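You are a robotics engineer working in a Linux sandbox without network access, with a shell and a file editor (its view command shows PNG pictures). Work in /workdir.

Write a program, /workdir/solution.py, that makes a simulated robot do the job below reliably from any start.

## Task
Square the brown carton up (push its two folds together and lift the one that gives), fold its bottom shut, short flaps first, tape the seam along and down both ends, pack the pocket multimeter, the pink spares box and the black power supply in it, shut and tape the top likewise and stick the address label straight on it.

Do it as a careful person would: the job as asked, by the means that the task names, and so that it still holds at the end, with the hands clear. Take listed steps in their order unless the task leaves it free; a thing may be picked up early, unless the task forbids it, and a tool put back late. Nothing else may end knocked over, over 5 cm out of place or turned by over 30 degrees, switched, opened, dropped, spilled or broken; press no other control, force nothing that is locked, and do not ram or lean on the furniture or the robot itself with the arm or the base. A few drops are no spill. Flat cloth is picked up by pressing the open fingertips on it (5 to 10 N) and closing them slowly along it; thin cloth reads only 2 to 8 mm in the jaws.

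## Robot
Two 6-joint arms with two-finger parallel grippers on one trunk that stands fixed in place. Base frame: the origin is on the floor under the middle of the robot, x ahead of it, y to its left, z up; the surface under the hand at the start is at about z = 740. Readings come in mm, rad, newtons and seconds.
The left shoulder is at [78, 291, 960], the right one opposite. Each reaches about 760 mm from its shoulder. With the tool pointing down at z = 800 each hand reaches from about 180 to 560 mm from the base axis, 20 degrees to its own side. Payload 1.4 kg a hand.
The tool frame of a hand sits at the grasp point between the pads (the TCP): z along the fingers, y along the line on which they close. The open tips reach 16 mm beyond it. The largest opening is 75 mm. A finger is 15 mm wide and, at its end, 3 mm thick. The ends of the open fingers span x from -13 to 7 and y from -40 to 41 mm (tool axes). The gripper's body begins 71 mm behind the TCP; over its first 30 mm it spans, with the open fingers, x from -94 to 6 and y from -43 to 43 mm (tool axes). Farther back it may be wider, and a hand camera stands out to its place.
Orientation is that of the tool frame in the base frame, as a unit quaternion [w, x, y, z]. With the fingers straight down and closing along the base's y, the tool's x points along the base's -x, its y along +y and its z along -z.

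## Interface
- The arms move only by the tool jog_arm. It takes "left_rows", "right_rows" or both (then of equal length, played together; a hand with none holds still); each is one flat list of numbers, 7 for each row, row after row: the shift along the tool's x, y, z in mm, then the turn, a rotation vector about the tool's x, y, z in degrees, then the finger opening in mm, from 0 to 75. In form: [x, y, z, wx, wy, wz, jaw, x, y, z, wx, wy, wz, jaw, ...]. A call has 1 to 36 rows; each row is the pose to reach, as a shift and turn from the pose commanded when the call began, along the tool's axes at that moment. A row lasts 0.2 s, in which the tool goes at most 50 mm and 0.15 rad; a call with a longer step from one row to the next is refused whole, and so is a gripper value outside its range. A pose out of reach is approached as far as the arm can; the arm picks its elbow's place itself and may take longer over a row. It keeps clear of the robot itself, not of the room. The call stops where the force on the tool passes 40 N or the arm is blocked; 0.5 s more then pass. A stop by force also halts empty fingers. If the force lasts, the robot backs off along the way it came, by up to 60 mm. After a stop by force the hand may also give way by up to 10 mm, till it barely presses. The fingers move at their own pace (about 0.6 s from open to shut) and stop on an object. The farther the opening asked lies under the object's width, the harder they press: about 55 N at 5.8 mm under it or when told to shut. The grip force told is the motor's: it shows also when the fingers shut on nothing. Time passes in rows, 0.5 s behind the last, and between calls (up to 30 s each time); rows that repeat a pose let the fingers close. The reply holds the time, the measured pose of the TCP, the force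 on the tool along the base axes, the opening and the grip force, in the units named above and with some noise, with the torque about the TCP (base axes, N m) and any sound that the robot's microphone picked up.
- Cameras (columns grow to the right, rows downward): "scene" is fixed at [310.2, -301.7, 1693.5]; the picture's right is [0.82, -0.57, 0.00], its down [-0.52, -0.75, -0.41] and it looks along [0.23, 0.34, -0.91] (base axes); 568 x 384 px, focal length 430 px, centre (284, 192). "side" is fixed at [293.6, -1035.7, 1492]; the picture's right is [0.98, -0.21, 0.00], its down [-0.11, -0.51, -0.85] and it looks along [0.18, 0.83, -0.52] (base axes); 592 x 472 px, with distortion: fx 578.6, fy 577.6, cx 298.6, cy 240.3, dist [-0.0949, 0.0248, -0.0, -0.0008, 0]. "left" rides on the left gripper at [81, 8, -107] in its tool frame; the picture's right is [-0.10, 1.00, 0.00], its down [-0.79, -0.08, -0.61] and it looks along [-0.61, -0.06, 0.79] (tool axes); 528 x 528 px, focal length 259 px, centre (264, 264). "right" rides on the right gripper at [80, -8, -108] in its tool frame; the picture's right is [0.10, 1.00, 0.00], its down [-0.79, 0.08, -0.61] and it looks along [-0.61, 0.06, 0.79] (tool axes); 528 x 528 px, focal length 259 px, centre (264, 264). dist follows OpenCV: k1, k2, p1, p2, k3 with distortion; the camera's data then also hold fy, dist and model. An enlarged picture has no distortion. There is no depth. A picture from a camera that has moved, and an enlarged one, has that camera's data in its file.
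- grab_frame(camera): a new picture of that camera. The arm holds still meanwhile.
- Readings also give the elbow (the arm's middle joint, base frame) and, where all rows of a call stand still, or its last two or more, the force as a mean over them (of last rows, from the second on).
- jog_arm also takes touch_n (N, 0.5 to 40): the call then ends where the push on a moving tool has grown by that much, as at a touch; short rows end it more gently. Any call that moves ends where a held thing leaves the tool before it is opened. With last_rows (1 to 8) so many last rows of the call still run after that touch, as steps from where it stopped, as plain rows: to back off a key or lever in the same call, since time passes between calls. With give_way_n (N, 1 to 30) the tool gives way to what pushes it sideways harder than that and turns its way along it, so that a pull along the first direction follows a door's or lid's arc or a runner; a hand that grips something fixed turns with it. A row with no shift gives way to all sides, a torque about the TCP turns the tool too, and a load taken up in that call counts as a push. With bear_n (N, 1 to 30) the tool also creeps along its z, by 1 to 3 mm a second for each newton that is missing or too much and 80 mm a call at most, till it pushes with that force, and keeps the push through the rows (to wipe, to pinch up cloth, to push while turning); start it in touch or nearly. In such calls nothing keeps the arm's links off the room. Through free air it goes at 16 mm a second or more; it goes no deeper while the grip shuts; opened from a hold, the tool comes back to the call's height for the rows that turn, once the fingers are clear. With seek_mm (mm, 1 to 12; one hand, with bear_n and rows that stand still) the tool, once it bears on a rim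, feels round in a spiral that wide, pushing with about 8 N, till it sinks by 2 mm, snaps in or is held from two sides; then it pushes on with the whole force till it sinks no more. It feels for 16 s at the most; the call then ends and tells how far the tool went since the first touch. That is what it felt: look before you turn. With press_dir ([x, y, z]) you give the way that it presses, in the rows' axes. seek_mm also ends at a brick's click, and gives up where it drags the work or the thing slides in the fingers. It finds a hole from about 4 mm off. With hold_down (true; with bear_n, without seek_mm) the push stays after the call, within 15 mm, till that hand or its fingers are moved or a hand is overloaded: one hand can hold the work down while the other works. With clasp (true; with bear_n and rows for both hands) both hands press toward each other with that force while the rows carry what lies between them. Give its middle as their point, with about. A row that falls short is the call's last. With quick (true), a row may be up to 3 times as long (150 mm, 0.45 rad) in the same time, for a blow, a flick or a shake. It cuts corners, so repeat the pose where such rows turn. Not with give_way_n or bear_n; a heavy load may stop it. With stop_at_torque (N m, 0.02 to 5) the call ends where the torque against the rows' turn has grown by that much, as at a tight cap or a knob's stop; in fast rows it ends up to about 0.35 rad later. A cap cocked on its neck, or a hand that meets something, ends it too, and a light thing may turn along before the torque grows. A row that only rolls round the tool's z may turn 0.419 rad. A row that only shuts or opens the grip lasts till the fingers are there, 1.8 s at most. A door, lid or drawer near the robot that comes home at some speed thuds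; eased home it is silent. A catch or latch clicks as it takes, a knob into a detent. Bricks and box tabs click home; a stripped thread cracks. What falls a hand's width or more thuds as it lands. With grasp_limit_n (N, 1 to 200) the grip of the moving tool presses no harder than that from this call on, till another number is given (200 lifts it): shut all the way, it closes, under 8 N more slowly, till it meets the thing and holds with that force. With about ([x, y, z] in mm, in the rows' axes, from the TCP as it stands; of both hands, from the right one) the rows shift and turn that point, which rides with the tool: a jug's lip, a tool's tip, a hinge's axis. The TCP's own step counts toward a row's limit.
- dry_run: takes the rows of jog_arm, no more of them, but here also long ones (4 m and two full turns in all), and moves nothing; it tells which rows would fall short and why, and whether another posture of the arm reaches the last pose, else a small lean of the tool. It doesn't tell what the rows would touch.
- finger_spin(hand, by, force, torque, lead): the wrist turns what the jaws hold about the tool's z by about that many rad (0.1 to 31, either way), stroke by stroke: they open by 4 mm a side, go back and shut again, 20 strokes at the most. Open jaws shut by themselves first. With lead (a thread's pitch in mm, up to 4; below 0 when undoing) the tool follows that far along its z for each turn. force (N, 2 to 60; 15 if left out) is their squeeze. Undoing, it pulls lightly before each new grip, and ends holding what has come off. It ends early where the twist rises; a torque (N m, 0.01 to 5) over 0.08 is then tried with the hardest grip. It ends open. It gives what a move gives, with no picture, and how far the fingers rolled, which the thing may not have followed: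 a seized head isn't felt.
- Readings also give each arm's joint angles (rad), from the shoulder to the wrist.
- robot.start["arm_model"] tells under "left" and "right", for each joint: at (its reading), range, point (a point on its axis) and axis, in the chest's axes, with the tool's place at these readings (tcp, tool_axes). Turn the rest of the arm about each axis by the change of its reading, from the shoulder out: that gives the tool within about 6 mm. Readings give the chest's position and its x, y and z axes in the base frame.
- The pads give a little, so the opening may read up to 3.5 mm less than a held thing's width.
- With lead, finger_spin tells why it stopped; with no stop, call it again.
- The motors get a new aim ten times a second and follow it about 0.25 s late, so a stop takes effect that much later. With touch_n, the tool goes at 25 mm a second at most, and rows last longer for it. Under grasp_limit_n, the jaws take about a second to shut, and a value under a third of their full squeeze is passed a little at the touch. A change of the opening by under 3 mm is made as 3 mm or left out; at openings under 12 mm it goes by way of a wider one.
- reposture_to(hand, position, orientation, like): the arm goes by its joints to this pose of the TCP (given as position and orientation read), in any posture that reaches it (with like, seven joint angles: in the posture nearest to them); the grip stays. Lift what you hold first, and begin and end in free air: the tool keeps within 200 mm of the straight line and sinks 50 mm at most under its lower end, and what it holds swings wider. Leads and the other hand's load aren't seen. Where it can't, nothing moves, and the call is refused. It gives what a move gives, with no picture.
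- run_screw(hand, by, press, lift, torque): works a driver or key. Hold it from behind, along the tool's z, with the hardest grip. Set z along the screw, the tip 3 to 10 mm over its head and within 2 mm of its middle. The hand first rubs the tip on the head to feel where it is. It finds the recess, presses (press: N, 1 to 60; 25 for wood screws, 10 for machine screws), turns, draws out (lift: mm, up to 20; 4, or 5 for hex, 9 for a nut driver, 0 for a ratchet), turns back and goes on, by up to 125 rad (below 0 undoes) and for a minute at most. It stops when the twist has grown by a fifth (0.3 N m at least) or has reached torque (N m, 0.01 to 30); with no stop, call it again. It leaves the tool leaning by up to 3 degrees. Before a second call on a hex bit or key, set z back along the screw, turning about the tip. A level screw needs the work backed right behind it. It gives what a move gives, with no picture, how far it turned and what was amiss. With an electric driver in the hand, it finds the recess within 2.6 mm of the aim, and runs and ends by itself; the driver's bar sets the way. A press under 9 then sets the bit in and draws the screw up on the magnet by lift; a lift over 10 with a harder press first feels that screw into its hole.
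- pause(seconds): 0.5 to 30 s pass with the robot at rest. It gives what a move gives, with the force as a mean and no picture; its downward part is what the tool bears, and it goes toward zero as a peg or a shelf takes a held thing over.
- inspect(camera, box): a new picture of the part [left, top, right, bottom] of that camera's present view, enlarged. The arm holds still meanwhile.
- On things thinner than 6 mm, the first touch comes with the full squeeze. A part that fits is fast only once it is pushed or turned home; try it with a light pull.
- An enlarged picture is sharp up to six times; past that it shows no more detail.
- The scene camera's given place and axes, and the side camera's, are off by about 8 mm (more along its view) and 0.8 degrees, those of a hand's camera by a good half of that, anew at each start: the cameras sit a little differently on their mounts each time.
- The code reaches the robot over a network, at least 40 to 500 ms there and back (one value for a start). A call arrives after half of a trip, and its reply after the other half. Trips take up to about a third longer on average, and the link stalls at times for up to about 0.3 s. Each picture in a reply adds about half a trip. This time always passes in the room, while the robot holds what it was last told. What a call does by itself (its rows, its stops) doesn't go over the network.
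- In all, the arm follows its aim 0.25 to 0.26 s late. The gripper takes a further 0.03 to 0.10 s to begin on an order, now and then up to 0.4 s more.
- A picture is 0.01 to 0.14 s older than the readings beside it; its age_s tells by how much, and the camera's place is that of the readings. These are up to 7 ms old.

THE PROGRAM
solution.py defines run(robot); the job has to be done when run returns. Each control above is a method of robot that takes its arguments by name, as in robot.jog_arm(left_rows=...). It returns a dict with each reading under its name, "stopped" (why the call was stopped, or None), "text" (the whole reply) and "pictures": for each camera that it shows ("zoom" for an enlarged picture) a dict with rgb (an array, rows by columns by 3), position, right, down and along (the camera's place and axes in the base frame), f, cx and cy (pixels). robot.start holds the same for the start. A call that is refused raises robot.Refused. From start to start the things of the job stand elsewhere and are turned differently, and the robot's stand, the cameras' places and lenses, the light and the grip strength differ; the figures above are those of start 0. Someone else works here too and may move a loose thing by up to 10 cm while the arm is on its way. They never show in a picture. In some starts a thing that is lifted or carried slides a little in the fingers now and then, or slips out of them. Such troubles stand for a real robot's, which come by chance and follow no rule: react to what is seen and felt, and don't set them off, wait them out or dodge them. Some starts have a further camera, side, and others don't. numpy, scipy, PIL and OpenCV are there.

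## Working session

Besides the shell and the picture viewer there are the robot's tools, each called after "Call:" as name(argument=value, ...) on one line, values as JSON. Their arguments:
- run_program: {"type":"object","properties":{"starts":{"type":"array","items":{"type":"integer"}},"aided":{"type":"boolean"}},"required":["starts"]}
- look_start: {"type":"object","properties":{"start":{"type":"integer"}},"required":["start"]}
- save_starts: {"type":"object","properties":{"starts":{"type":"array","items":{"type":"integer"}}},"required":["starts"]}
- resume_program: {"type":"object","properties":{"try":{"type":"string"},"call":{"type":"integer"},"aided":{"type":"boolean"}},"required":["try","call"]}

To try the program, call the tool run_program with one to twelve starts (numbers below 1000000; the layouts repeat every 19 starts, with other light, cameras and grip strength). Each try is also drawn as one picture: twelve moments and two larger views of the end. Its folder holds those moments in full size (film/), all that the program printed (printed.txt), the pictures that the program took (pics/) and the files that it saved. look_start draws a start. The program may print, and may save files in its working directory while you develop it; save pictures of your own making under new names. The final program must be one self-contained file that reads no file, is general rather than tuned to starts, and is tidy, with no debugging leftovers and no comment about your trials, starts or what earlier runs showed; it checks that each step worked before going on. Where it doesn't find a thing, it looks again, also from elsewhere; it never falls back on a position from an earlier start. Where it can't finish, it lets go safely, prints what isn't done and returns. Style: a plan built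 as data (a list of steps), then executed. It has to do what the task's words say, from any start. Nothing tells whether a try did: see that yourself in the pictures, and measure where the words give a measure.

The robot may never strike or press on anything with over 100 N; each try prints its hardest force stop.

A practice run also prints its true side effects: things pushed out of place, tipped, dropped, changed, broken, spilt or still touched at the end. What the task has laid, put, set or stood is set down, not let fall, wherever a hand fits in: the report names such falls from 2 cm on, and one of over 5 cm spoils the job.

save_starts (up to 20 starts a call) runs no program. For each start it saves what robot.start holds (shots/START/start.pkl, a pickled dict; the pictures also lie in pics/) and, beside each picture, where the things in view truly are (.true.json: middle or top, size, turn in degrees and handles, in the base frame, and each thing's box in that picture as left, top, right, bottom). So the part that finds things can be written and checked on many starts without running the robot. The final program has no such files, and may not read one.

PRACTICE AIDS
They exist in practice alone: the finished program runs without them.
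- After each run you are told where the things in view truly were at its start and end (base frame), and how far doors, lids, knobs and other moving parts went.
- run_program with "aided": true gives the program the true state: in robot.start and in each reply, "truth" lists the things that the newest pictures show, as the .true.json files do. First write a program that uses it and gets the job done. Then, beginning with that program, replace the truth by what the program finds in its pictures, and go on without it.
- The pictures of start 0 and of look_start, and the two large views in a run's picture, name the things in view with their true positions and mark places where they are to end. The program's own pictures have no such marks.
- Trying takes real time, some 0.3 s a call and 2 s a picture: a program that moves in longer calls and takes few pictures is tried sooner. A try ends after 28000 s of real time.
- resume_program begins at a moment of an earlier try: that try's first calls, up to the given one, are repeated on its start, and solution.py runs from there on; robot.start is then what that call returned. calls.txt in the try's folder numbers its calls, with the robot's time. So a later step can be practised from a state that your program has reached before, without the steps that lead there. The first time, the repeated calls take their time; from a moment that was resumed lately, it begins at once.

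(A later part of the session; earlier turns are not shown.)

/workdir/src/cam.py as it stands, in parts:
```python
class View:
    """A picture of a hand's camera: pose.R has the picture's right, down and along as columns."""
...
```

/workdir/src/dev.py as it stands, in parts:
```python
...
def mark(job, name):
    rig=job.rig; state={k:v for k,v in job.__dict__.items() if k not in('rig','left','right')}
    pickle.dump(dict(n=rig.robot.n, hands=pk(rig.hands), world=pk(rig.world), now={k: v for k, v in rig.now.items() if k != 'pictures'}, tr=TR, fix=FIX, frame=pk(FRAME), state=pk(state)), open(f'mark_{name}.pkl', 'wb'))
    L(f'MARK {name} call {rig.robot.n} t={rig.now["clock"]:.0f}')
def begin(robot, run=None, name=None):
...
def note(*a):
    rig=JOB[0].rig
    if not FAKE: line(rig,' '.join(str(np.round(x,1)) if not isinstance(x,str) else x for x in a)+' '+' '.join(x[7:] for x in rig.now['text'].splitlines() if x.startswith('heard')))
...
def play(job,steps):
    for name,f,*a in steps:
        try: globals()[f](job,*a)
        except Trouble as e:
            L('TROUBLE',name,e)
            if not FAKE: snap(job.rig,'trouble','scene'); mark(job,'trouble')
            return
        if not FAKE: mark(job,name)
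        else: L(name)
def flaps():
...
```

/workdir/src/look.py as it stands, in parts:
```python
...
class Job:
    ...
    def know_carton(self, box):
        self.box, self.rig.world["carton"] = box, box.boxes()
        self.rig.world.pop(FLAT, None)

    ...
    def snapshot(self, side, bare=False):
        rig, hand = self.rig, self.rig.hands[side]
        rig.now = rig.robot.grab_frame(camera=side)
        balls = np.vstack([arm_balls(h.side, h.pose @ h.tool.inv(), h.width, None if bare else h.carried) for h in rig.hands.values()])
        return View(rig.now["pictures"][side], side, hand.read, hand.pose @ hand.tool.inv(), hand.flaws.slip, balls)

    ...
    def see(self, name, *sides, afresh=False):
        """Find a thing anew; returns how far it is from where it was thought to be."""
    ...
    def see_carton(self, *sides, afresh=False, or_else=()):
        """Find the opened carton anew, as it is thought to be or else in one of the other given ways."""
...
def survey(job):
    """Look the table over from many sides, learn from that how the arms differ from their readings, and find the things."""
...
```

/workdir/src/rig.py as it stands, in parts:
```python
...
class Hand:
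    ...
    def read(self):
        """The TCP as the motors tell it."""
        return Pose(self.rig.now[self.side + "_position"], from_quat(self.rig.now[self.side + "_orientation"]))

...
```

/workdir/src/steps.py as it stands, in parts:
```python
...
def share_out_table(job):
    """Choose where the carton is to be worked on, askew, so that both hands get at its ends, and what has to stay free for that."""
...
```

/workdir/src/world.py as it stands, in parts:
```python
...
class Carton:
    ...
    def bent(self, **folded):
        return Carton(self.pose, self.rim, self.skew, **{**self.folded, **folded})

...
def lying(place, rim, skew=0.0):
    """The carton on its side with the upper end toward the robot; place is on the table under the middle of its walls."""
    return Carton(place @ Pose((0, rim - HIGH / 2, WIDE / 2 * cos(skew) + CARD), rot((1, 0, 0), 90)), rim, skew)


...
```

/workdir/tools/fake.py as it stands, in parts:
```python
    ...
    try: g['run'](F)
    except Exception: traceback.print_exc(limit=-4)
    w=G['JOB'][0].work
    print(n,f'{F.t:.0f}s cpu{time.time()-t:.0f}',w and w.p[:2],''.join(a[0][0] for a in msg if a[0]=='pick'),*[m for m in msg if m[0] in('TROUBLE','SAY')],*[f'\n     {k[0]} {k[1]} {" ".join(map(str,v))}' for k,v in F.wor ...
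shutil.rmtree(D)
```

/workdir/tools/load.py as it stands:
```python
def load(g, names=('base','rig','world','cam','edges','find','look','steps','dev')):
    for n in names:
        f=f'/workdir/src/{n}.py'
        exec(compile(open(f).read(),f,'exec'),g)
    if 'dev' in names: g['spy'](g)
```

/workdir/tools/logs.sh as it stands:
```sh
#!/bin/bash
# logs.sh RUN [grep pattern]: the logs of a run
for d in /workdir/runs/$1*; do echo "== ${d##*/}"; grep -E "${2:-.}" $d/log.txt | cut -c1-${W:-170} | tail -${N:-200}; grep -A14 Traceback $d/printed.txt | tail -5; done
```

Call:
run_program(starts=[0,7,16], aided=true)

```text
start 0: the program crashed; ended at 13 s after 4 calls; force stops 0; side effects: none; picture: runs/047_start0/film.png
truly, at the start (base frame, mm): pocket multimeter middle [516.0, 271.0, 754.0], turned -132.0 degrees; brown carton inside top [474.0, -66.0, 818.0], turned -89.0 degrees; pink spares box middle [389.0, 198.0, 754.0], turned 136.0 degrees; black power supply middle [501.0, 120.0, 755.0], turned 1.0 degrees; address label middle [629.0, 182.0, 815.0], turned -87.0 degrees; brown carton front bottom flap middle [430.0, -67.0, 742.0], turned to 0.0 degrees (shut 90.0, open 0.0); brown carton left bottom flap middle [433.0, -32.0, 748.0], turned to 0.0 degrees (shut 90.0, open 0.0); brown carton back bottom flap middle [432.0, -217.0, 751.0], turned to 0.0 degrees (shut 90.0, open 0.0); brown carton right bottom flap middle [436.0, -252.0, 744.0], turned to -0.0 degrees (shut 90.0, open 0.0); brown carton left wall middle [516.0, -31.0, 748.0], turned to 2.0 degrees (shut 90.0, open 0.0); brown carton back wall middle [518.0, -216.0, 751.0], turned to 178.0 degrees (shut 90.0, open 0.0); brown carton right wall middle [519.0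, -251.0, 744.0], turned to 2.0 degrees (shut 90.0, open 0.0); brown carton left top flap middle [598.0, -29.0, 748.0], turned to 0.0 degrees (shut 90.0, open 0.0); brown carton front top flap middle [602.0, -65.0, 742.0], turned to 0.0 degrees (shut 90.0, open 0.0); brown carton back top flap middle [605.0, -214.0, 751.0], turned to 0.0 degrees (shut 90.0, open 0.0); brown carton right top flap middle [601.0, -250.0, 744.0], turned to -0.0 degrees (shut 90.0, open 0.0)
truly, at the end (base frame, mm): pocket multimeter middle [516.0, 271.0, 754.0], turned -132.0 degrees; brown carton inside top [474.0, -66.0, 818.0], turned -89.0 degrees; pink spares box middle [389.0, 198.0, 754.0], turned 136.0 degrees; black power supply middle [501.0, 120.0, 755.0], turned 1.0 degrees; address label middle [629.0, 182.0, 815.0], turned -87.0 degrees; blue tape gun middle [510.0, -564.0, 769.0], turned 23.0 degrees; brown carton left bottom flap middle [433.0, -32.0, 748.0], turned to 0.0 degrees (shut 90.0, open 0.0); brown carton front bottom flap middle [430.0, -67.0, 742.0], turned to 0.0 degrees (shut 90.0, open 0.0); brown carton right bottom flap middle [436.0, -252.0, 744.0], turned to -0.0 degrees (shut 90.0, open 0.0); brown carton left wall middle [516.0, -31.0, 748.0], turned to 2.0 degrees (shut 90.0, open 0.0); brown carton back bottom flap middle [432.0, -217.0, 751.0], turned to 0.0 degrees (shut 90.0, open 0.0); label feeder middle [655.0, 184.0, 777.0], turned -87.0 degrees; brown carton right wall middle [519.0, -251.0, 744.0], turned to 2.0 degrees (shut 90.0, open 0.0); brown carton back wall middle [518.0, -216.0, 751.0], turned to 178.0 degrees (shut 90.0, open 0.0); brown carton left top flap middle [598.0, -29.0, 748.0], turned to 0.0 degrees (shut 90.0, open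 0.0)
truly, parts that move: brown carton front bottom flap turns from 90 (shut) to 0 (open) degrees: 0 at the start, 0 to 0 on the way, 0 at the end; brown carton left bottom flap turns from 90 (shut) to 0 (open) degrees: 0 at the start, 0 to 0 on the way, 0 at the end; brown carton back bottom flap turns from 90 (shut) to 0 (open) degrees: 0 at the start, 0 to 0 on the way, 0 at the end; brown carton right bottom flap turns from 90 (shut) to 0 (open) degrees: -0 at the start, -0 to -0 on the way, -0 at the end; brown carton left wall turns from 90 (shut) to 0 (open) degrees: 2 at the start, 2 to 2 on the way, 2 at the end; brown carton back wall turns from 90 (shut) to 0 (open) degrees: 178 at the start, 178 to 178 on the way, 178 at the end; brown carton right wall turns from 90 (shut) to 0 (open) degrees: 2 at the start, 2 to 2 on the way, 2 at the end; brown carton left top flap turns from 90 (shut) to 0 (open) degrees: 0 at the start, 0 to 0 on the way, 0 at the end
Traceback (most recent call last):
  File "solution.py", line 7, in run
    play(begin(robot),STEPS)
    ~~~~^^^^^^^^^^^^^^^^^^^^
  File "/workdir/src/dev.py", line 111, in play
    try: globals()[f](job,*a)
         ~~~~~~~~~~~~^^^^^^^^
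  File "/workdir/src/dev.py", line 104, in sv
    survey0(job); N=[n for n in job.places if true_place(n)]
    ~~~~~~~^^^^^
  File "/workdir/src/look.py", line 136, in survey
    views.append(job.snapshot(side))
                 ~~~~~~~~~~~~^^^^^^
  File "/workdir/src/dev.py", line 92, in snapshot
    v=snap0(self,side,bare); _n[0]+=1; v.n=_n[0]; f=f'p{_n[0]:03d}_{"held_" if bare else ""}{side}'; Image.fromarray(v.rgb).save(f+'.png')
  File "/workdir/src/look.py", line 70, in snapshot
    balls = np.vstack([arm_balls(h.side, h.pose @ h.tool.inv(), h.width, None if bare else h.carried) for h in rig.hands.values()])
                                         ^^^^^^
  File "/workdir/src/rig.py", line 118, in pose
    return self.flaws.true(self.read, lambda q: self.strain(q, self.push)) @ self.tool
                           ^^^^^^^^^
  File "/workdir/src/rig.py", line 113, in read
    return Pose(self.rig.now[self.side + "_position"], from_quat(self.rig.now[self.side + "_orientation"]))
                ~~~~~~~~~~~~^^^^^^^^^^^^^^^^^^^^^^^^^
KeyError: 'left_position'

start 7: the program crashed; ended at 13 s after 4 calls; force stops 0; side effects: none; picture: runs/047_start7/film.png
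truly, at the start (base frame, mm): brown carton middle [439.0, -73.0, 742.0], turned -99.0 degrees; pocket multimeter middle [553.0, 270.0, 754.0], turned -11.0 degrees; brown carton inside top [397.0, -66.0, 818.0], turned -99.0 degrees; pink spares box middle [387.0, 138.0, 754.0], turned -158.0 degrees; black power supply middle [516.0, 125.0, 755.0], turned -108.0 degrees; address label middle [668.0, 159.0, 815.0], turned -85.0 degrees; brown carton front bottom flap middle [354.0, -59.0, 742.0], turned to 0.0 degrees (shut 90.0, open 0.0); brown carton left bottom flap middle [363.0, -25.0, 748.0], turned to 0.0 degrees (shut 90.0, open 0.0); brown carton back bottom flap middle [330.0, -207.0, 751.0], turned to 0.0 degrees (shut 90.0, open 0.0); brown carton left wall middle [445.0, -38.0, 748.0], turned to 2.0 degrees (shut 90.0, open 0.0); brown carton right bottom flap middle [328.0, -242.0, 744.0], turned to -0.0 degrees (shut 90.0, open 0.0); brown carton back wall middle [415.0, -221.0, 751.0], turned to 178.0 degrees (shut 90.0, open 0.0); brown carton right wall middle [409.0, -255.0, 744.0], turned to 2.0 degrees (shut 90.0, open 0.0); brown carton left top flap middle [526.0, -51.0, 748.0], turned to 0.0 degrees (shut 90.0, open 0.0); brown carton front top flap middle [524.0, -87.0, 742.0], turned to 0.0 degrees (shut 90.0, open 0.0); brown carton back top flap middle [500.0, -234.0, 751.0], turned to 0.0 degrees (shut 90.0, open 0.0)
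truly, at the end (base frame, mm): brown carton middle [439.0, -73.0, 742.0], turned -99.0 degrees; pocket multimeter middle [553.0, 270.0, 754.0], turned -11.0 degrees; brown carton inside top [397.0, -66.0, 818.0], turned -99.0 degrees; pink spares box middle [387.0, 138.0, 754.0], turned -158.0 degrees; black power supply middle [516.0, 125.0, 755.0], turned -108.0 degrees; address label middle [668.0, 159.0, 815.0], turned -85.0 degrees; brown carton left bottom flap middle [363.0, -25.0, 748.0], turned to 0.0 degrees (shut 90.0, open 0.0); blue tape gun middle [507.0, -509.0, 769.0], turned 8.0 degrees; brown carton front bottom flap middle [354.0, -59.0, 742.0], turned to 0.0 degrees (shut 90.0, open 0.0); brown carton right bottom flap middle [328.0, -242.0, 744.0], turned to -0.0 degrees (shut 90.0, open 0.0); brown carton left wall middle [445.0, -38.0, 748.0], turned to 2.0 degrees (shut 90.0, open 0.0); brown carton right wall middle [409.0, -255.0, 744.0], turned to 2.0 degrees (shut 90.0, open 0.0); brown carton back bottom flap middle [330.0, -207.0, 751.0], turned to 0.0 degrees (shut 90.0, open 0.0); brown carton back wall middle [415.0, -221.0, 751.0], turned to 178.0 degrees (shut 90.0, open 0.0); brown carton right top flap middle [491.0, -269.0, 744.0], turned to -0.0 degrees (shut 90.0, open 0.0); brown carton back top flap middle [500.0, -234.0, 751.0], turned to 0.0 degrees (shut 90.0, open 0.0)
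truly, parts that move: brown carton front bottom flap turns from 90 (shut) to 0 (open) degrees: 0 at the start, 0 to 0 on the way, 0 at the end; brown carton left bottom flap turns from 90 (shut) to 0 (open) degrees: 0 at the start, 0 to 0 on the way, 0 at the end; brown carton back bottom flap turns from 90 (shut) to 0 (open) degrees: 0 at the start, 0 to 0 on the way, 0 at the end; brown carton left wall turns from 90 (shut) to 0 (open) degrees: 2 at the start, 2 to 2 on the way, 2 at the end; brown carton right bottom flap turns from 90 (shut) to 0 (open) degrees: -0 at the start, -0 to -0 on the way, -0 at the end; brown carton back wall turns from 90 (shut) to 0 (open) degrees: 178 at the start, 178 to 178 on the way, 178 at the end; brown carton right wall turns from 90 (shut) to 0 (open) degrees: 2 at the start, 2 to 2 on the way, 2 at the end; brown carton left top flap turns from 90 (shut) to 0 (open) degrees: 0 at the start, 0 to 0 on the way, 0 at the end
Traceback (most recent call last):
  File "solution.py", line 7, in run
    play(begin(robot),STEPS)
    ~~~~^^^^^^^^^^^^^^^^^^^^
  File "/workdir/src/dev.py", line 111, in play
    try: globals()[f](job,*a)
         ~~~~~~~~~~~~^^^^^^^^
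  File "/workdir/src/dev.py", line 104, in sv
    survey0(job); N=[n for n in job.places if true_place(n)]
    ~~~~~~~^^^^^
  File "/workdir/src/look.py", line 136, in survey
    views.append(job.snapshot(side))
                 ~~~~~~~~~~~~^^^^^^
  File "/workdir/src/dev.py", line 92, in snapshot
    v=snap0(self,side,bare); _n[0]+=1; v.n=_n[0]; f=f'p{_n[0]:03d}_{"held_" if bare else ""}{side}'; Image.fromarray(v.rgb).save(f+'.png')
  File "/workdir/src/look.py", line 70, in snapshot
    balls = np.vstack([arm_balls(h.side, h.pose @ h.tool.inv(), h.width, None if bare else h.carried) for h in rig.hands.values()])
                                         ^^^^^^
  File "/workdir/src/rig.py", line 118, in pose
    return self.flaws.true(self.read, lambda q: self.strain(q, self.push)) @ self.tool
                           ^^^^^^^^^
  File "/workdir/src/rig.py", line 113, in read
    return Pose(self.rig.now[self.side + "_position"], from_quat(self.rig.now[self.side + "_orientation"]))
                ~~~~~~~~~~~~^^^^^^^^^^^^^^^^^^^^^^^^^
KeyError: 'left_position'

start 16: the program crashed; ended at 11 s after 4 calls; force stops 0; side effects: none; picture: runs/047_start16/film.png
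truly, at the start (base frame, mm): pocket multimeter middle [457.0, 198.0, 754.0], turned -113.0 degrees; brown carton inside top [332.0, -247.0, 818.0], turned -73.0 degrees; pink spares box middle [360.0, 77.0, 754.0], turned 102.0 degrees; black power supply middle [459.0, 17.0, 755.0], turned 12.0 degrees; address label middle [602.0, 72.0, 815.0], turned -71.0 degrees; brown carton left wall middle [362.0, -201.0, 748.0], turned to 2.0 degrees (shut 90.0, open 0.0); brown carton left bottom flap middle [283.0, -226.0, 748.0], turned to 0.0 degrees (shut 90.0, open 0.0); brown carton left top flap middle [441.0, -177.0, 748.0], turned to 0.0 degrees (shut 90.0, open 0.0); brown carton front bottom flap middle [290.0, -260.0, 742.0], turned to 0.0 degrees (shut 90.0, open 0.0); brown carton front top flap middle [455.0, -210.0, 742.0], turned to 0.0 degrees (shut 90.0, open 0.0); brown carton back wall middle [416.0, -378.0, 751.0], turned to 178.0 degrees (shut 90.0, open 0.0); brown carton back bottom flap middle [334.0, -404.0, 751.0], turned to 0.0 degrees (shut 90.0, open 0.0); brown carton back top flap middle [499.0, -353.0, 751.0], turned to 0.0 degrees (shut 90.0, open 0.0); carton leaflet middle [702.0, -235.0, 873.0], turned -85.0 degrees; label feeder middle [627.0, 81.0, 777.0], turned -71.0 degrees
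truly, at the end (base frame, mm): brown carton middle [372.0, -235.0, 742.0], turned -73.0 degrees; pocket multimeter middle [457.0, 198.0, 754.0], turned -113.0 degrees; brown carton inside top [332.0, -247.0, 818.0], turned -73.0 degrees; pink spares box middle [360.0, 77.0, 754.0], turned 102.0 degrees; black power supply middle [459.0, 17.0, 755.0], turned 12.0 degrees; address label middle [602.0, 72.0, 815.0], turned -71.0 degrees; brown carton back bottom flap middle [334.0, -404.0, 751.0], turned to 0.0 degrees (shut 90.0, open 0.0); brown carton back wall middle [416.0, -378.0, 751.0], turned to 178.0 degrees (shut 90.0, open 0.0); blue tape gun middle [461.0, -622.0, 769.0], turned -4.0 degrees; brown carton front bottom flap middle [290.0, -260.0, 742.0], turned to 0.0 degrees (shut 90.0, open 0.0); brown carton back top flap middle [499.0, -353.0, 751.0], turned to 0.0 degrees (shut 90.0, open 0.0); brown carton left bottom flap middle [283.0, -226.0, 748.0], turned to 0.0 degrees (shut 90.0, open 0.0); brown carton left wall middle [362.0, -201.0, 748.0], turned to 2.0 degrees (shut 90.0, open 0.0); label feeder middle [627.0, 81.0, 777.0], turned -71.0 degrees; brown carton front top flap middle [455.0, -210.0, 742.0], turned to 0.0 degrees (shut 90.0, open 0.0); brown carton left top flap middle [441.0, -177.0, 748.0], turned to 0.0 degrees (shut 90.0, open 0.0)
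truly, parts that move: brown carton left wall turns from 90 (shut) to 0 (open) degrees: 2 at the start, 2 to 2 on the way, 2 at the end; brown carton left bottom flap turns from 90 (shut) to 0 (open) degrees: 0 at the start, 0 to 0 on the way, 0 at the end; brown carton left top flap turns from 90 (shut) to 0 (open) degrees: 0 at the start, 0 to 0 on the way, 0 at the end; brown carton front bottom flap turns from 90 (shut) to 0 (open) degrees: 0 at the start, 0 to 0 on the way, 0 at the end; brown carton front top flap turns from 90 (shut) to 0 (open) degrees: 0 at the start, 0 to 0 on the way, 0 at the end; brown carton back wall turns from 90 (shut) to 0 (open) degrees: 178 at the start, 178 to 178 on the way, 178 at the end; brown carton back bottom flap turns from 90 (shut) to 0 (open) degrees: 0 at the start, 0 to 0 on the way, 0 at the end; brown carton back top flap turns from 90 (shut) to 0 (open) degrees: 0 at the start, 0 to 0 on the way, 0 at the end
Traceback (most recent call last):
  File "solution.py", line 7, in run
    play(begin(robot),STEPS)
    ~~~~^^^^^^^^^^^^^^^^^^^^
  File "/workdir/src/dev.py", line 111, in play
    try: globals()[f](job,*a)
         ~~~~~~~~~~~~^^^^^^^^
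  File "/workdir/src/dev.py", line 104, in sv
    survey0(job); N=[n for n in job.places if true_place(n)]
    ~~~~~~~^^^^^
  File "/workdir/src/look.py", line 136, in survey
    views.append(job.snapshot(side))
                 ~~~~~~~~~~~~^^^^^^
  File "/workdir/src/dev.py", line 92, in snapshot
    v=snap0(self,side,bare); _n[0]+=1; v.n=_n[0]; f=f'p{_n[0]:03d}_{"held_" if bare else ""}{side}'; Image.fromarray(v.rgb).save(f+'.png')
  File "/workdir/src/look.py", line 70, in snapshot
    balls = np.vstack([arm_balls(h.side, h.pose @ h.tool.inv(), h.width, None if bare else h.carried) for h in rig.hands.values()])
                                         ^^^^^^
  File "/workdir/src/rig.py", line 118, in pose
    return self.flaws.true(self.read, lambda q: self.strain(q, self.push)) @ self.tool
                           ^^^^^^^^^
  File "/workdir/src/rig.py", line 113, in read
    return Pose(self.rig.now[self.side + "_position"], from_quat(self.rig.now[self.side + "_orientation"]))
                ~~~~~~~~~~~~^^^^^^^^^^^^^^^^^^^^^^^^^
KeyError: 'left_position'
```

```bash
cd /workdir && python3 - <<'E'
s=open('/workdir/src/look.py').read()
s=s.replace('''        rig.now = rig.robot.grab_frame(camera=side)
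''','''        picture = rig.robot.grab_frame(camera=side)["pictures"][side]
''').replace('''View(rig.now["pictures"][side], side''','''View(picture, side''')
open('/workdir/src/look.py','w').write(s)
s=open('/workdir/src/dev.py').read()
s=s.replace('''            return
        if not FAKE: mark(job,name)''','''            return
        except Exception:
            import traceback
            if FAKE: raise
            L(traceback.format_exc(limit=-3)); return
        if not FAKE: mark(job,name)''')
open('/workdir/src/dev.py','w').write(s)
E
cat > /tmp/w/smoke.py <<'E'
import sys,os,glob; sys.path.insert(0,'/workdir/tools')
os.makedirs('/tmp/w/sm',exist_ok=True); os.chdir('/tmp/w/sm')
from load import load; load(globals())
L=print
d='/workdir/runs/046_start5'; F=sorted(glob.glob(d+'/p[0-9]*_c_*.png'))
class R:
    start=pickle.load(open('/workdir/shots/5/start.pkl','rb')); Refused=None; k=0
    def grab_frame(s,camera):
        return dict(pictures={camera:s.pic},truth=s.pic['truth'])
robot=R(); job=begin(robot)
it=iter(F)
def travel(side,*a,**k): pass
job.rig.travel=travel
def poses(hand,dice):
    for f in F:
        if hand.side in os.path.basename(f):
            p=pickle.load(open(f[:-4]+'.pkl','rb')); p['rgb']=np.array(Image.open(f).convert('RGB')); robot.pic=p; job.rig.now={**job.rig.now,**p['now'],'text':''}; yield None
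survey_poses=poses
t=time.time(); survey(job); print(time.time()-t, {k:v.p for k,v in job.places.items()})
share_out_table(job); mark(job,'x'); note('a',1.0)
for n in (FLAT,):
    try: print(job.see(n,'right'))
    except Trouble as e: print(e)
job.know_carton(lying(job.places[FLAT],ON_FLAPS).bent(far=50))
try: job.see_carton('right')
except Trouble as e: print(e)
E
python3 /tmp/w/smoke.py 2>&1 | tail -20 | cut -c1-250
```

```text
Traceback (most recent call last):
  File "/tmp/w/smoke.py", line 19, in <module>
    t=time.time(); survey(job); print(time.time()-t, {k:v.p for k,v in job.places.items()})
                   ~~~~~~^^^^^
  File "/workdir/src/dev.py", line 107, in sv
    FRAME[:]=[Pose(vec(*B.mean(0),0)-R@vec(*A.mean(0),0),R)]; L('survey edge',job.edge,'worst',max(norm((FRAME[0]@true_place(n)).p-job.places[n].p) for n in N).round(1))
                                                                                               ^^^^^^^^^^^^^^^^^^^^^^^^^^^^^^^^^^^^^^^^^^^^^^^^^^^^^^^^^^^^^^^^^^^^^^
AttributeError: 'float' object has no attribute 'round'
```

```bash
cd /workdir && sed -i "s/'worst',max(norm((FRAME\[0\]@true_place(n)).p-job.places\[n\].p) for n in N).round(1))/'worst',round(max(norm((FRAME[0]@true_place(n)).p-job.places[n].p) for n in N),1))/" src/dev.py && python3 /tmp/w/smoke.py 2>&1 | tail -20 | cut -c1-250
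```

```text
survey edge 196.0 worst 1.6
43.642176389694214 {'flat carton': array([ 412.5, -263.5,  740. ]), 'pocket multimeter': array([310.1, 100.1, 740. ]), 'pink spares box': array([324.7,  -8.5, 740. ]), 'black power supply': array([ 547.9, -100.1,  740. ]), 'address label': array([486
MARK x call 27 t=128
a 1.0  lm0,0,0 F0,0,0 rm0,0,0 F0,1,1 lw=2 C 412 -267 742 -102 0
   see carton p28 e0.35 c0.89 d0.2  moved [1.9 0.3] err [-1.9 -0.8] -0.4
1.9433092380724781
   see box p29 e0.22 d0.7  moved [142.2  12. ] err [-120.3 -122.4] 11.5 skew 1/88 [ 0  1 -2 38] lw=2 1s
```

Call:
run_program(starts=[0,7,16], aided=true)

```text
start 0: the program ran to its end; ended at 370 s after 150 calls; force stops 0; side effects: none; picture: runs/048_start0/film.png
truly, at the start (base frame, mm): pocket multimeter middle [516.0, 271.0, 754.0], turned -132.0 degrees; brown carton inside top [474.0, -66.0, 818.0], turned -89.0 degrees; pink spares box middle [389.0, 198.0, 754.0], turned 136.0 degrees; black power supply middle [501.0, 120.0, 755.0], turned 1.0 degrees; address label middle [629.0, 182.0, 815.0], turned -87.0 degrees; brown carton front bottom flap middle [430.0, -67.0, 742.0], turned to 0.0 degrees (shut 90.0, open 0.0); brown carton left bottom flap middle [433.0, -32.0, 748.0], turned to 0.0 degrees (shut 90.0, open 0.0); brown carton back bottom flap middle [432.0, -217.0, 751.0], turned to 0.0 degrees (shut 90.0, open 0.0); brown carton right bottom flap middle [436.0, -252.0, 744.0], turned to -0.0 degrees (shut 90.0, open 0.0); brown carton left wall middle [516.0, -31.0, 748.0], turned to 2.0 degrees (shut 90.0, open 0.0); brown carton back wall middle [518.0, -216.0, 751.0], turned to 178.0 degrees (shut 90.0, open 0.0); brown carton right wall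 middle [519.0, -251.0, 744.0], turned to 2.0 degrees (shut 90.0, open 0.0); brown carton left top flap middle [598.0, -29.0, 748.0], turned to 0.0 degrees (shut 90.0, open 0.0); brown carton front top flap middle [602.0, -65.0, 742.0], turned to 0.0 degrees (shut 90.0, open 0.0); brown carton back top flap middle [605.0, -214.0, 751.0], turned to 0.0 degrees (shut 90.0, open 0.0); brown carton right top flap middle [601.0, -250.0, 744.0], turned to -0.0 degrees (shut 90.0, open 0.0)
truly, at the end (base frame, mm): brown carton middle [269.0, -50.0, 864.0], turned -29.0 degrees; pocket multimeter middle [516.0, 271.0, 754.0], turned -132.0 degrees; brown carton inside top [306.0, 18.0, 904.0], turned -29.0 degrees; pink spares box middle [389.0, 198.0, 754.0], turned 136.0 degrees; black power supply middle [501.0, 120.0, 755.0], turned 1.0 degrees; address label middle [629.0, 182.0, 815.0], turned -87.0 degrees; brown carton front bottom flap middle [267.0, -54.0, 950.0], turned to -9.8 degrees (shut 90.0, open 0.0); brown carton left bottom flap middle [249.0, 17.0, 945.0], turned to 9.5 degrees (shut 90.0, open 0.0); brown carton back bottom flap middle [423.0, -6.0, 946.0], turned to -13.7 degrees (shut 90.0, open 0.0); brown carton right bottom flap middle [440.0, -83.0, 945.0], turned to 5.2 degrees (shut 90.0, open 0.0); brown carton left wall middle [246.0, 21.0, 863.0], turned to 40.4 degrees (shut 90.0, open 0.0); brown carton back wall middle [417.0, -16.0, 861.0], turned to 139.6 degrees (shut 90.0, open 0.0); brown carton right wall middle [440.0, -88.0, 863.0], turned to 40.4 degrees (shut 90.0, open 0.0); brown carton front top flap middle [268.0, -53.0, 778.0], turned to -0.2 degrees (shut 90.0, open 0.0); brown carton left top flap middle [245.0, 19.0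, 780.0], turned to 1.0 degrees (shut 90.0, open 0.0); brown carton right top flap middle [439.0, -90.0, 780.0], turned to -0.0 degrees (shut 90.0, open 0.0)
truly, parts that move: brown carton front bottom flap turns from 90 (shut) to 0 (open) degrees: 0 at the start, -21.6 to 1 on the way, -9.8 at the end; brown carton left bottom flap turns from 90 (shut) to 0 (open) degrees: 0 at the start, 0 to 21.4 on the way, 9.5 at the end; brown carton back bottom flap turns from 90 (shut) to 0 (open) degrees: 0 at the start, -28.6 to 0.1 on the way, -13.7 at the end; brown carton right bottom flap turns from 90 (shut) to 0 (open) degrees: -0 at the start, -0 to 14.1 on the way, 5.2 at the end; brown carton left wall turns from 90 (shut) to 0 (open) degrees: 2 at the start, 2 to 135 on the way, 40.4 at the end; brown carton back wall turns from 90 (shut) to 0 (open) degrees: 178 at the start, 45 to 178 on the way, 139.6 at the end; brown carton right wall turns from 90 (shut) to 0 (open) degrees: 2 at the start, 2 to 135 on the way, 40.4 at the end; brown carton left top flap turns from 90 (shut) to 0 (open) degrees: 0 at the start, 0 to 1 on the way, 1 at the end

start 7: the program ran to its end; ended at 378 s after 146 calls; force stops 0; side effects: none; picture: runs/048_start7/film.png
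truly, at the start (base frame, mm): brown carton middle [439.0, -73.0, 742.0], turned -99.0 degrees; pocket multimeter middle [553.0, 270.0, 754.0], turned -11.0 degrees; brown carton inside top [397.0, -66.0, 818.0], turned -99.0 degrees; pink spares box middle [387.0, 138.0, 754.0], turned -158.0 degrees; black power supply middle [516.0, 125.0, 755.0], turned -108.0 degrees; address label middle [668.0, 159.0, 815.0], turned -85.0 degrees; brown carton front bottom flap middle [354.0, -59.0, 742.0], turned to 0.0 degrees (shut 90.0, open 0.0); brown carton left bottom flap middle [363.0, -25.0, 748.0], turned to 0.0 degrees (shut 90.0, open 0.0); brown carton back bottom flap middle [330.0, -207.0, 751.0], turned to 0.0 degrees (shut 90.0, open 0.0); brown carton left wall middle [445.0, -38.0, 748.0], turned to 2.0 degrees (shut 90.0, open 0.0); brown carton right bottom flap middle [328.0, -242.0, 744.0], turned to -0.0 degrees (shut 90.0, open 0.0); brown carton back wall middle [415.0, -221.0, 751.0], turned to 178.0 degrees (shut 90.0, open 0.0); brown carton right wall middle [409.0, -255.0, 744.0], turned to 2.0 degrees (shut 90.0, open 0.0); brown carton left top flap middle [526.0, -51.0, 748.0], turned to 0.0 degrees (shut 90.0, open 0.0); brown carton front top flap middle [524.0, -87.0, 742.0], turned to 0.0 degrees (shut 90.0, open 0.0); brown carton back top flap middle [500.0, -234.0, 751.0], turned to 0.0 degrees (shut 90.0, open 0.0)
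truly, at the end (base frame, mm): brown carton middle [275.0, -129.0, 864.0], turned -14.0 degrees; pocket multimeter middle [553.0, 270.0, 754.0], turned -11.0 degrees; brown carton inside top [293.0, -54.0, 904.0], turned -14.0 degrees; pink spares box middle [387.0, 138.0, 754.0], turned -158.0 degrees; black power supply middle [516.0, 125.0, 755.0], turned -108.0 degrees; address label middle [668.0, 159.0, 815.0], turned -85.0 degrees; brown carton left bottom flap middle [236.0, -66.0, 945.0], turned to 9.9 degrees (shut 90.0, open 0.0); brown carton front bottom flap middle [274.0, -134.0, 950.0], turned to -10.0 degrees (shut 90.0, open 0.0); brown carton back bottom flap middle [409.0, -41.0, 947.0], turned to -14.3 degrees (shut 90.0, open 0.0); brown carton left wall middle [233.0, -62.0, 863.0], turned to 43.2 degrees (shut 90.0, open 0.0); brown carton right bottom flap middle [446.0, -113.0, 945.0], turned to 6.8 degrees (shut 90.0, open 0.0); brown carton back wall middle [406.0, -52.0, 862.0], turned to 136.8 degrees (shut 90.0, open 0.0); brown carton right wall middle [448.0, -118.0, 863.0], turned to 43.2 degrees (shut 90.0, open 0.0); brown carton left top flap middle [232.0, -64.0, 780.0], turned to 0.0 degrees (shut 90.0, open 0.0); brown carton front top flap middle [274.0, -131.0, 778.0], turned to 0.3 degrees (shut 90.0, open 0.0); brown carton back top flap middle [408.0, -43.0, 777.0], turned to -16.9 degrees (shut 90.0, open 0.0)
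truly, parts that move: brown carton front bottom flap turns from 90 (shut) to 0 (open) degrees: 0 at the start, -22.1 to 1.3 on the way, -10 at the end; brown carton left bottom flap turns from 90 (shut) to 0 (open) degrees: 0 at the start, 0 to 22.1 on the way, 9.9 at the end; brown carton back bottom flap turns from 90 (shut) to 0 (open) degrees: 0 at the start, -27.7 to 0.7 on the way, -14.3 at the end; brown carton left wall turns from 90 (shut) to 0 (open) degrees: 2 at the start, 2 to 135 on the way, 43.2 at the end; brown carton right bottom flap turns from 90 (shut) to 0 (open) degrees: -0 at the start, -0 to 16.9 on the way, 6.8 at the end; brown carton back wall turns from 90 (shut) to 0 (open) degrees: 178 at the start, 45 to 178 on the way, 136.8 at the end; brown carton right wall turns from 90 (shut) to 0 (open) degrees: 2 at the start, 2 to 135 on the way, 43.2 at the end; brown carton left top flap turns from 90 (shut) to 0 (open) degrees: 0 at the start, 0 to 0 on the way, 0 at the end

start 16: the program ran to its end; ended at 322 s after 137 calls; force stops 0; side effects: none; picture: runs/048_start16/film.png
truly, at the start (base frame, mm): pocket multimeter middle [457.0, 198.0, 754.0], turned -113.0 degrees; brown carton inside top [332.0, -247.0, 818.0], turned -73.0 degrees; pink spares box middle [360.0, 77.0, 754.0], turned 102.0 degrees; black power supply middle [459.0, 17.0, 755.0], turned 12.0 degrees; address label middle [602.0, 72.0, 815.0], turned -71.0 degrees; brown carton left wall middle [362.0, -201.0, 748.0], turned to 2.0 degrees (shut 90.0, open 0.0); brown carton left bottom flap middle [283.0, -226.0, 748.0], turned to 0.0 degrees (shut 90.0, open 0.0); brown carton left top flap middle [441.0, -177.0, 748.0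], turned to 0.0 degrees (shut 90.0, open 0.0); brown carton front bottom flap middle [290.0, -260.0, 742.0], turned to 0.0 degrees (shut 90.0, open 0.0); brown carton front top flap middle [455.0, -210.0, 742.0], turned to 0.0 degrees (shut 90.0, open 0.0); brown carton back wall middle [416.0, -378.0, 751.0], turned to 178.0 degrees (shut 90.0, open 0.0); brown carton back bottom flap middle [334.0, -404.0, 751.0], turned to 0.0 degrees (shut 90.0, open 0.0); brown carton back top flap middle [499.0, -353.0, 751.0], turned to 0.0 degrees (shut 90.0, open 0.0); carton leaflet middle [702.0, -235.0, 873.0], turned -85.0 degrees; label feeder middle [627.0, 81.0, 777.0], turned -71.0 degrees
truly, at the end (base frame, mm): brown carton middle [406.0, -139.0, 742.0], turned -84.0 degrees; pocket multimeter middle [457.0, 198.0, 754.0], turned -113.0 degrees; brown carton inside top [365.0, -144.0, 819.0], turned -84.0 degrees; pink spares box middle [330.0, 124.0, 754.0], turned 110.0 degrees; black power supply middle [454.0, 99.0, 755.0], turned 31.0 degrees; address label middle [602.0, 72.0, 815.0], turned -71.0 degrees; brown carton left wall middle [403.0, -105.0, 748.0], turned to 2.0 degrees (shut 90.0, open 0.0); brown carton left bottom flap middle [321.0, -114.0, 748.0], turned to 0.3 degrees (shut 90.0, open 0.0); brown carton left top flap middle [484.0, -95.0, 748.0], turned to 0.3 degrees (shut 90.0, open 0.0); brown carton front bottom flap middle [321.0, -149.0, 742.0], turned to 0.1 degrees (shut 90.0, open 0.0); brown carton front top flap middle [492.0, -130.0, 742.0], turned to -0.0 degrees (shut 90.0, open 0.0); brown carton back wall middle [423.0, -288.0, 751.0], turned to 178.0 degrees (shut 90.0, open 0.0); brown carton back bottom flap middle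 [337.0, -298.0, 751.0], turned to 0.2 degrees (shut 90.0, open 0.0); brown carton back top flap middle [509.0, -279.0, 751.0], turned to 0.2 degrees (shut 90.0, open 0.0); label feeder middle [627.0, 81.0, 777.0], turned -71.0 degrees; blue tape gun middle [429.0, -614.0, 769.0], turned 30.0 degrees
truly, parts that move: brown carton left wall turns from 90 (shut) to 0 (open) degrees: 2 at the start, 2 to 2 on the way, 2 at the end; brown carton left bottom flap turns from 90 (shut) to 0 (open) degrees: 0 at the start, 0 to 0.3 on the way, 0.3 at the end; brown carton left top flap turns from 90 (shut) to 0 (open) degrees: 0 at the start, 0 to 0.3 on the way, 0.3 at the end; brown carton front bottom flap turns from 90 (shut) to 0 (open) degrees: 0 at the start, 0 to 0.1 on the way, 0.1 at the end; brown carton front top flap turns from 90 (shut) to 0 (open) degrees: 0 at the start, 0 to 0 on the way, -0 at the end; brown carton back wall turns from 90 (shut) to 0 (open) degrees: 178 at the start, 178 to 178 on the way, 178 at the end; brown carton back bottom flap turns from 90 (shut) to 0 (open) degrees: 0 at the start, 0 to 0.2 on the way, 0.2 at the end; brown carton back top flap turns from 90 (shut) to 0 (open) degrees: 0 at the start, 0 to 0.2 on the way, 0.2 at the end
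```

```bash
cd /workdir && tools/logs.sh 048
```

```text
== 048_start0
survey edge 292.0 worst 3.4
MARK survey call 60 t=140
MARK share call 60 t=140
   see gun p29 e0.68 c0.80 d0.4  moved [4.7 0.6] err [ 2.7 -3.1] 0.1
took tape gun 21.8  lm0,-1,0 F1,0,0 rm0,-1,-1 F-2,2,0 lw=2 C 516 -66 742 -89 0
   see gun p32 e0.67 c0.79 d0.4  moved [1.2 0. ] err [ 5.6 -1.5] 0.7
MARK gun call 74 t=191
MARK room call 74 t=191
   see carton p33 e0.33 c0.95 d0.2  moved [0.8 0.4] err [-0.7 -0.3] -0.8
drag  lm-2,1,0 F2,-2,6 rm-2,0,0 F2,1,4 lw=2 C 406 -134 742 -89 0
   see carton p35 e0.39 c0.93 d0.2  moved [8.8 0.3] err [ 0.6 -2. ] 0.0
MARK slid call 89 t=218
   see carton p37 e0.16 c0.96 d0.7 UNSURE moved [54.4  3.1] err [ 1.2 52.4] -3.1
   see carton p39 e0.48 c0.89 d0.1  moved [0.7 0.2] err [ 1.1 -2.6] 0.2
table 740.1 740.4  lm-1,-1,4 F-3,5,10 rm0,1,4 F0,-2,10 lw=2 C 406 -134 742 -90 0
between 371.5 2.7  lm-1,-1,0 F1,5,0 rm-4,0,0 F-1,-4,1 lw=2 C 407 -124 742 -90 0
open 2  lm1,0,1 F2,10,-1 rm-5,0,-1 F2,-11,0 lw=2 C 406 -124 743 -91 0
open 12  lm2,1,0 F1,14,0 rm-5,-1,-3 F0,-15,0 lw=2 C 407 -122 749 -91 3
open 22  lm3,2,0 F-1,20,-2 rm-2,-4,-4 F0,-20,1 lw=2 C 408 -121 756 -91 7
open 35  lm4,4,0 F0,22,0 rm-3,-14,-6 F2,-24,4 lw=2 C 409 -118 764 -91 11
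open 80  lm11,-26,26 F1,1,-3 rm-3,11,-1 F2,-2,0 fB=1 lw=103 C 410 -154 762 -95 6
open 137  lm5,6,-3 F-2,13,0 rm-2,-4,-1 F2,-10,-2 fB=1 lw=135 C 407 -167 833 -101 49
open 90  lm-1,0,2 F-2,1,2 rm0,-2,-1 F0,0,-1 fB=1 lw=95 C 407 -134 742 -92 0
   see box p41 e0.52 d0.1  moved [13.5  2.4] err [ 1.9 -2.8] -0.2 skew 5/6 [1 4 1 0] fB=1 lw=84 1s
MARK square call 116 t=272
   see box p43 e0.66 d0.3  moved [2.6 0.4] err [ 3.6 -2.5] -0.6 skew 5/6 [0 4 2 1] fB=1 ft=1 lw=84 1s
pinch 3.1  lm-2,1,-2 F-2,3,-1 rm-2,0,-1 F0,0,0 kB=-2 fB=1 ft=1 lw=82 C 432 -132 808 -92 33
down 3.1  lm2,-1,3 F4,-3,3 rm-2,0,-1 F0,0,0 fB=1 ft=1 lw=79 C 345 -198 864 -50 90
   see box p44 e0.48 d0.1  moved [12.   0.1] err [-2.4 -3.8] -0.4 skew 11/11 [ 0 -1  2  0] fB=1 ft=1 lw=79 1s
MARK stood call 129 t=308
   see box p46 e0.65 d0.1  moved [1.6 0.5] err [-1.8 -2.3] 0.2 skew 12/11 [-4  1  0  1] fB=1 ft=1 lw=79 1s
deep  lm-1,-13,22 F-5,12,27 rm20,-8,14 F3,-13,21 kB=-24 kt=-36 fB=-21 lB=21 lw=6 rB=14 C 300 -127 862 -21 103
   see box p48 e0.09 d0.2 UNSURE moved [91.2  1.4] err [  31.2 -102.9] -19.5 skew 10/50 [82 80 -2  0] kB=-14 kt=-18 fB=-10 lB=10 lw=40 rB=5 2s
   see box p50 e0.11 d0.4 UNSURE moved [211.1  21.5] err [172.8 125.4] 0.6 skew 11/50 [95 65 -1  0] kB=-14 kt=-18 fB=-10 lB=10 lw=40 rB=5 2s
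   see box p52 e0.20 d0.4 UNSURE moved [206.   20.4] err [ 95.2 125.9] -0.4 skew 7/50 [63 85  3  0] kB=-14 kt=-18 fB=-10 lB=10 lt=1 lw=40 rB=5 3s
TROUBLE short the carton is not to be seen
MARK trouble call 150 t=366
== 048_start16
survey edge 252.0 worst 3.8
MARK survey call 60 t=147
MARK share call 60 t=147
   see gun p29 e0.70 c0.76 d0.3  moved [1.1 0.5] err [ 1.4 -3.9] -0.3
took tape gun 21.8  lm-1,0,0 F1,0,0 rm0,0,0 F-2,3,1 lw=2 C 372 -235 742 -73 0
   see gun p32 e0.70 c0.81 d0.3  moved [2.8 0.1] err [ 2.3 -1.7] -0.1
MARK gun call 74 t=201
   see box p33 e0.62 c0.62 d0.3  moved [0.4 0.3] err [0.3 0. ] 0.2
took pink spares box 48.8  lm0,0,-1 F-1,1,0 rm0,-1,0 F0,0,0 lw=2 C 372 -235 742 -73 0
   see box p36 e0.62 c0.59 d0.3  moved [1. 0.] err [-1.2 -1.1] -0.1
   see supply p37 e0.81 c0.59 d0.3  moved [2.1 0.1] err [-1.4  1.1] -0.7
took black power supply 44.8  lm0,0,0 F0,0,0 rm0,-1,0 F0,0,0 lw=2 C 372 -235 742 -73 0
   see supply p40 e0.76 c0.59 d0.3  moved [1.5 1.6] err [-0.3 -1.9] 0.5
MARK room call 102 t=255
   see carton p41 e0.38 c0.93 d0.2  moved [1.7 0. ] err [-0.5  0.2] 0.0
drag  lm0,-1,0 F-1,-2,4 rm0,-1,0 F2,-2,10 lw=2 C 389 -154 742 -90 0
   see carton p43 e0.35 c0.94 d0.2  moved [13.8  0.2] err [-1.2  2.7] -0.3
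MARK slid call 117 t=281
   see carton p45 e0.17 c0.93 d0.4 UNSURE moved [75.9  2.9] err [ 1.7 78.5] -3.1
   see carton p47 e0.43 c0.90 d0.2  moved [2.5 0.2] err [0.1 0.5] -0.5
table 740.3 740.0  lm-2,-2,4 F-5,7,11 rm1,0,4 F-2,1,11 lw=2 C 389 -154 742 -90 0
between 372.5 1.4  lm-1,-1,0 F1,7,4 rm-3,0,0 F-1,-5,1 lw=2 C 389 -144 742 -90 0
open 2  lm0,0,0 F-1,14,4 rm-3,0,-1 F1,-13,2 lw=2 C 389 -144 742 -91 0
open 12  lm0,0,0 F0,17,1 rm-3,-2,-4 F0,-17,-1 lw=2 C 389 -144 749 -91 3
open 22  lm1,1,0 F-2,21,1 rm-3,-6,-4 F0,-21,2 lw=2 C 390 -142 756 -91 7
open 35  lm2,1,0 F-1,19,-1 rm-1,-16,-6 F1,-22,4 lw=2 C 391 -141 764 -91 11
   !! call 136 stopped in row 9 (right hand): the arm was blocked (hand on something outside); the commanded pose is now the measured one []
TROUBLE square a hand was stopped: stopped in row 9 (right hand): the arm was blocked (hand on something outside); the commanded pose is now the measured one
MARK trouble call 137 t=322
== 048_start7
survey edge 288.0 worst 2.3
MARK survey call 60 t=147
MARK share call 60 t=147
   see gun p29 e0.62 c0.79 d0.3  moved [2.9 0.3] err [ 2.5 -1.3] 0.6
took tape gun 21.8  lm-1,0,-1 F1,0,0 rm-2,-1,0 F0,0,1 lw=2 C 439 -73 742 -99 0
   see gun p32 e0.64 c0.78 d0.3  moved [4.5 0.3] err [ 3.9 -1.6] -0.1
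MARK gun call 74 t=201
MARK room call 74 t=201
   see carton p33 e0.35 c0.94 d0.2  moved [1.2 0.2] err [-1.3 -0.7] -0.5
drag  lm1,4,0 F0,6,6 rm-1,-2,0 F2,1,9 lw=2 C 404 -138 742 -92 0
   see carton p35 e0.38 c0.94 d0.1  moved [11.3  2.3] err [ 0.5 -2.1] -1.1
MARK slid call 89 t=229
   see carton p37 e0.40 c0.95 d0.3  moved [2.4 1.4] err [0.6 0.3] 0.4
table 739.4 741.1  lm-1,0,3 F-4,6,10 rm-1,0,5 F-3,0,11 lw=2 C 403 -138 742 -91 0
between 372.0 4.9  lm-1,-1,0 F0,10,8 rm-3,0,0 F0,-7,1 lw=2 C 404 -125 742 -92 0
open 2  lm0,-1,0 F1,14,4 rm-2,0,-1 F2,-15,4 lw=2 C 404 -126 742 -92 0
open 12  lm1,0,0 F1,14,2 rm-5,-3,-3 F-3,-14,2 lw=2 C 403 -125 749 -93 3
open 22  lm2,1,0 F-2,20,-1 rm-3,-6,-3 F1,-23,1 lw=2 C 404 -124 756 -92 7
open 35  lm2,2,0 F0,22,-2 rm-3,-15,-7 F0,-22,3 lw=2 C 405 -121 764 -93 11
open 80  lm9,-24,23 F-1,2,-2 rm-3,11,-1 F1,-2,0 fB=1 lw=102 C 408 -152 759 -94 6
open 137  lm4,5,-2 F-2,13,1 rm-2,-4,-3 F-1,-10,-2 fB=1 lw=135 C 408 -168 831 -93 50
open 90  lm-1,0,1 F-1,0,2 rm0,1,-1 F0,0,0 fB=1 lw=95 C 401 -135 742 -92 0
   see box p39 e0.61 d0.1  moved [7.1 0.8] err [-0.6 -2.8] 0.5 skew 5/6 [-1  1  3 -2] fB=1 ft=1 lw=84 1s
MARK square call 112 t=276
   see box p41 e0.61 d0.3  moved [2.6 0.3] err [ 1.1 -1.5] 0.3 skew 5/6 [0 2 2 1] fB=1 ft=1 lw=84 1s
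pinch 3.0  lm0,2,-3 F-2,3,-2 rm1,-2,1 F0,0,0 kB=-2 fB=1 ft=1 lw=83 C 426 -132 808 -91 33
down 3.0  lm3,-1,4 F3,-3,5 rm1,-2,1 F0,0,0 kB=1 fB=1 ft=1 lw=80 C 345 -198 864 -50 90
   see box p42 e0.52 d0.1  moved [11.9  0.1] err [-3.1 -1.1] 0.1 skew 10/10 [ 1 -1  2  0] kB=1 fB=1 ft=1 lw=80 1s
MARK stood call 125 t=314
   see box p44 e0.60 d0.2  moved [1.7 0.1] err [-1.7 -2. ] 0.2 skew 9/10 [-2  1  1  1] kB=1 fB=1 ft=1 lw=80 1s
deep  lm-1,-13,22 F-5,10,27 rm29,8,18 F4,-9,28 kB=-24 kt=-34 fB=-22 lB=22 lw=9 rB=17 C 294 -135 865 -19 103
   see box p46 e0.05 d0.4 UNSURE moved [4.7 2.4] err [ 80.3 -54.2] -38.2 skew 7/47 [86 53  2  2] kB=-14 kt=-17 fB=-10 lB=10 lw=43 rB=7 2s
   see box p48 e0.06 d0.3 UNSURE moved [128.2  25.9] err [-43.9 -28.6] -61.7 skew 10/47 [86 86 -1  0] kB=-14 kt=-17 fB=-10 lB=10 lw=43 rB=7 2s
   see box p50 e0.17 d0.4 UNSURE moved [254.9  55.7] err [-113.5 -213. ] 20.0 skew 7/47 [42 88  0 -1] kB=-14 kt=-17 fB=-10 lB=10 lw=43 rB=7 3s
TROUBLE short the carton is not to be seen
MARK trouble call 146 t=374
```

```bash
cd /workdir && for r in 019 030 031 032 042; do echo $r; grep -ho "lw=[0-9]*" runs/${r}*/log.txt | uniq | tr '\n' ' ' | cut -c1-300; echo; grep -h "left wall turns" runs/${r}*/*.txt | head -1 | cut -c1-100; done; ls runs/048_start0 | grep -v "^p0" | tr '\n' ' '; ls runs/048_start0/film; sed -n '/def square_up/,/^def /p' /tmp/w/steps_old.py | tail -32
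```

```text
019
lw=2 lw=20 lw=33 lw=50 lw=74 lw=101 lw=114 lw=128 lw=135 lw=120 lw=103 lw=98 lw=90 

030
lw=90 lw=87 

031
lw=87 lw=86 lw=91 lw=90 

032
lw=86 lw=87 lw=88 lw=87 

042
lw=87 lw=88 lw=87 

calls.txt film film.png log.txt mark_gun.pkl mark_room.pkl mark_share.pkl mark_slid.pkl mark_square.pkl mark_stood.pkl mark_survey.pkl mark_trouble.pkl pics printed.txt s054_trouble_scene.pkl s054_trouble_scene.png solution.py 00_0s.png
01_25s.png
02_43s.png
03_64s.png
04_87s.png
05_113s.png
06_171s.png
07_202s.png
08_241s.png
09_285s.png
10_343s.png
11_370s.png
```

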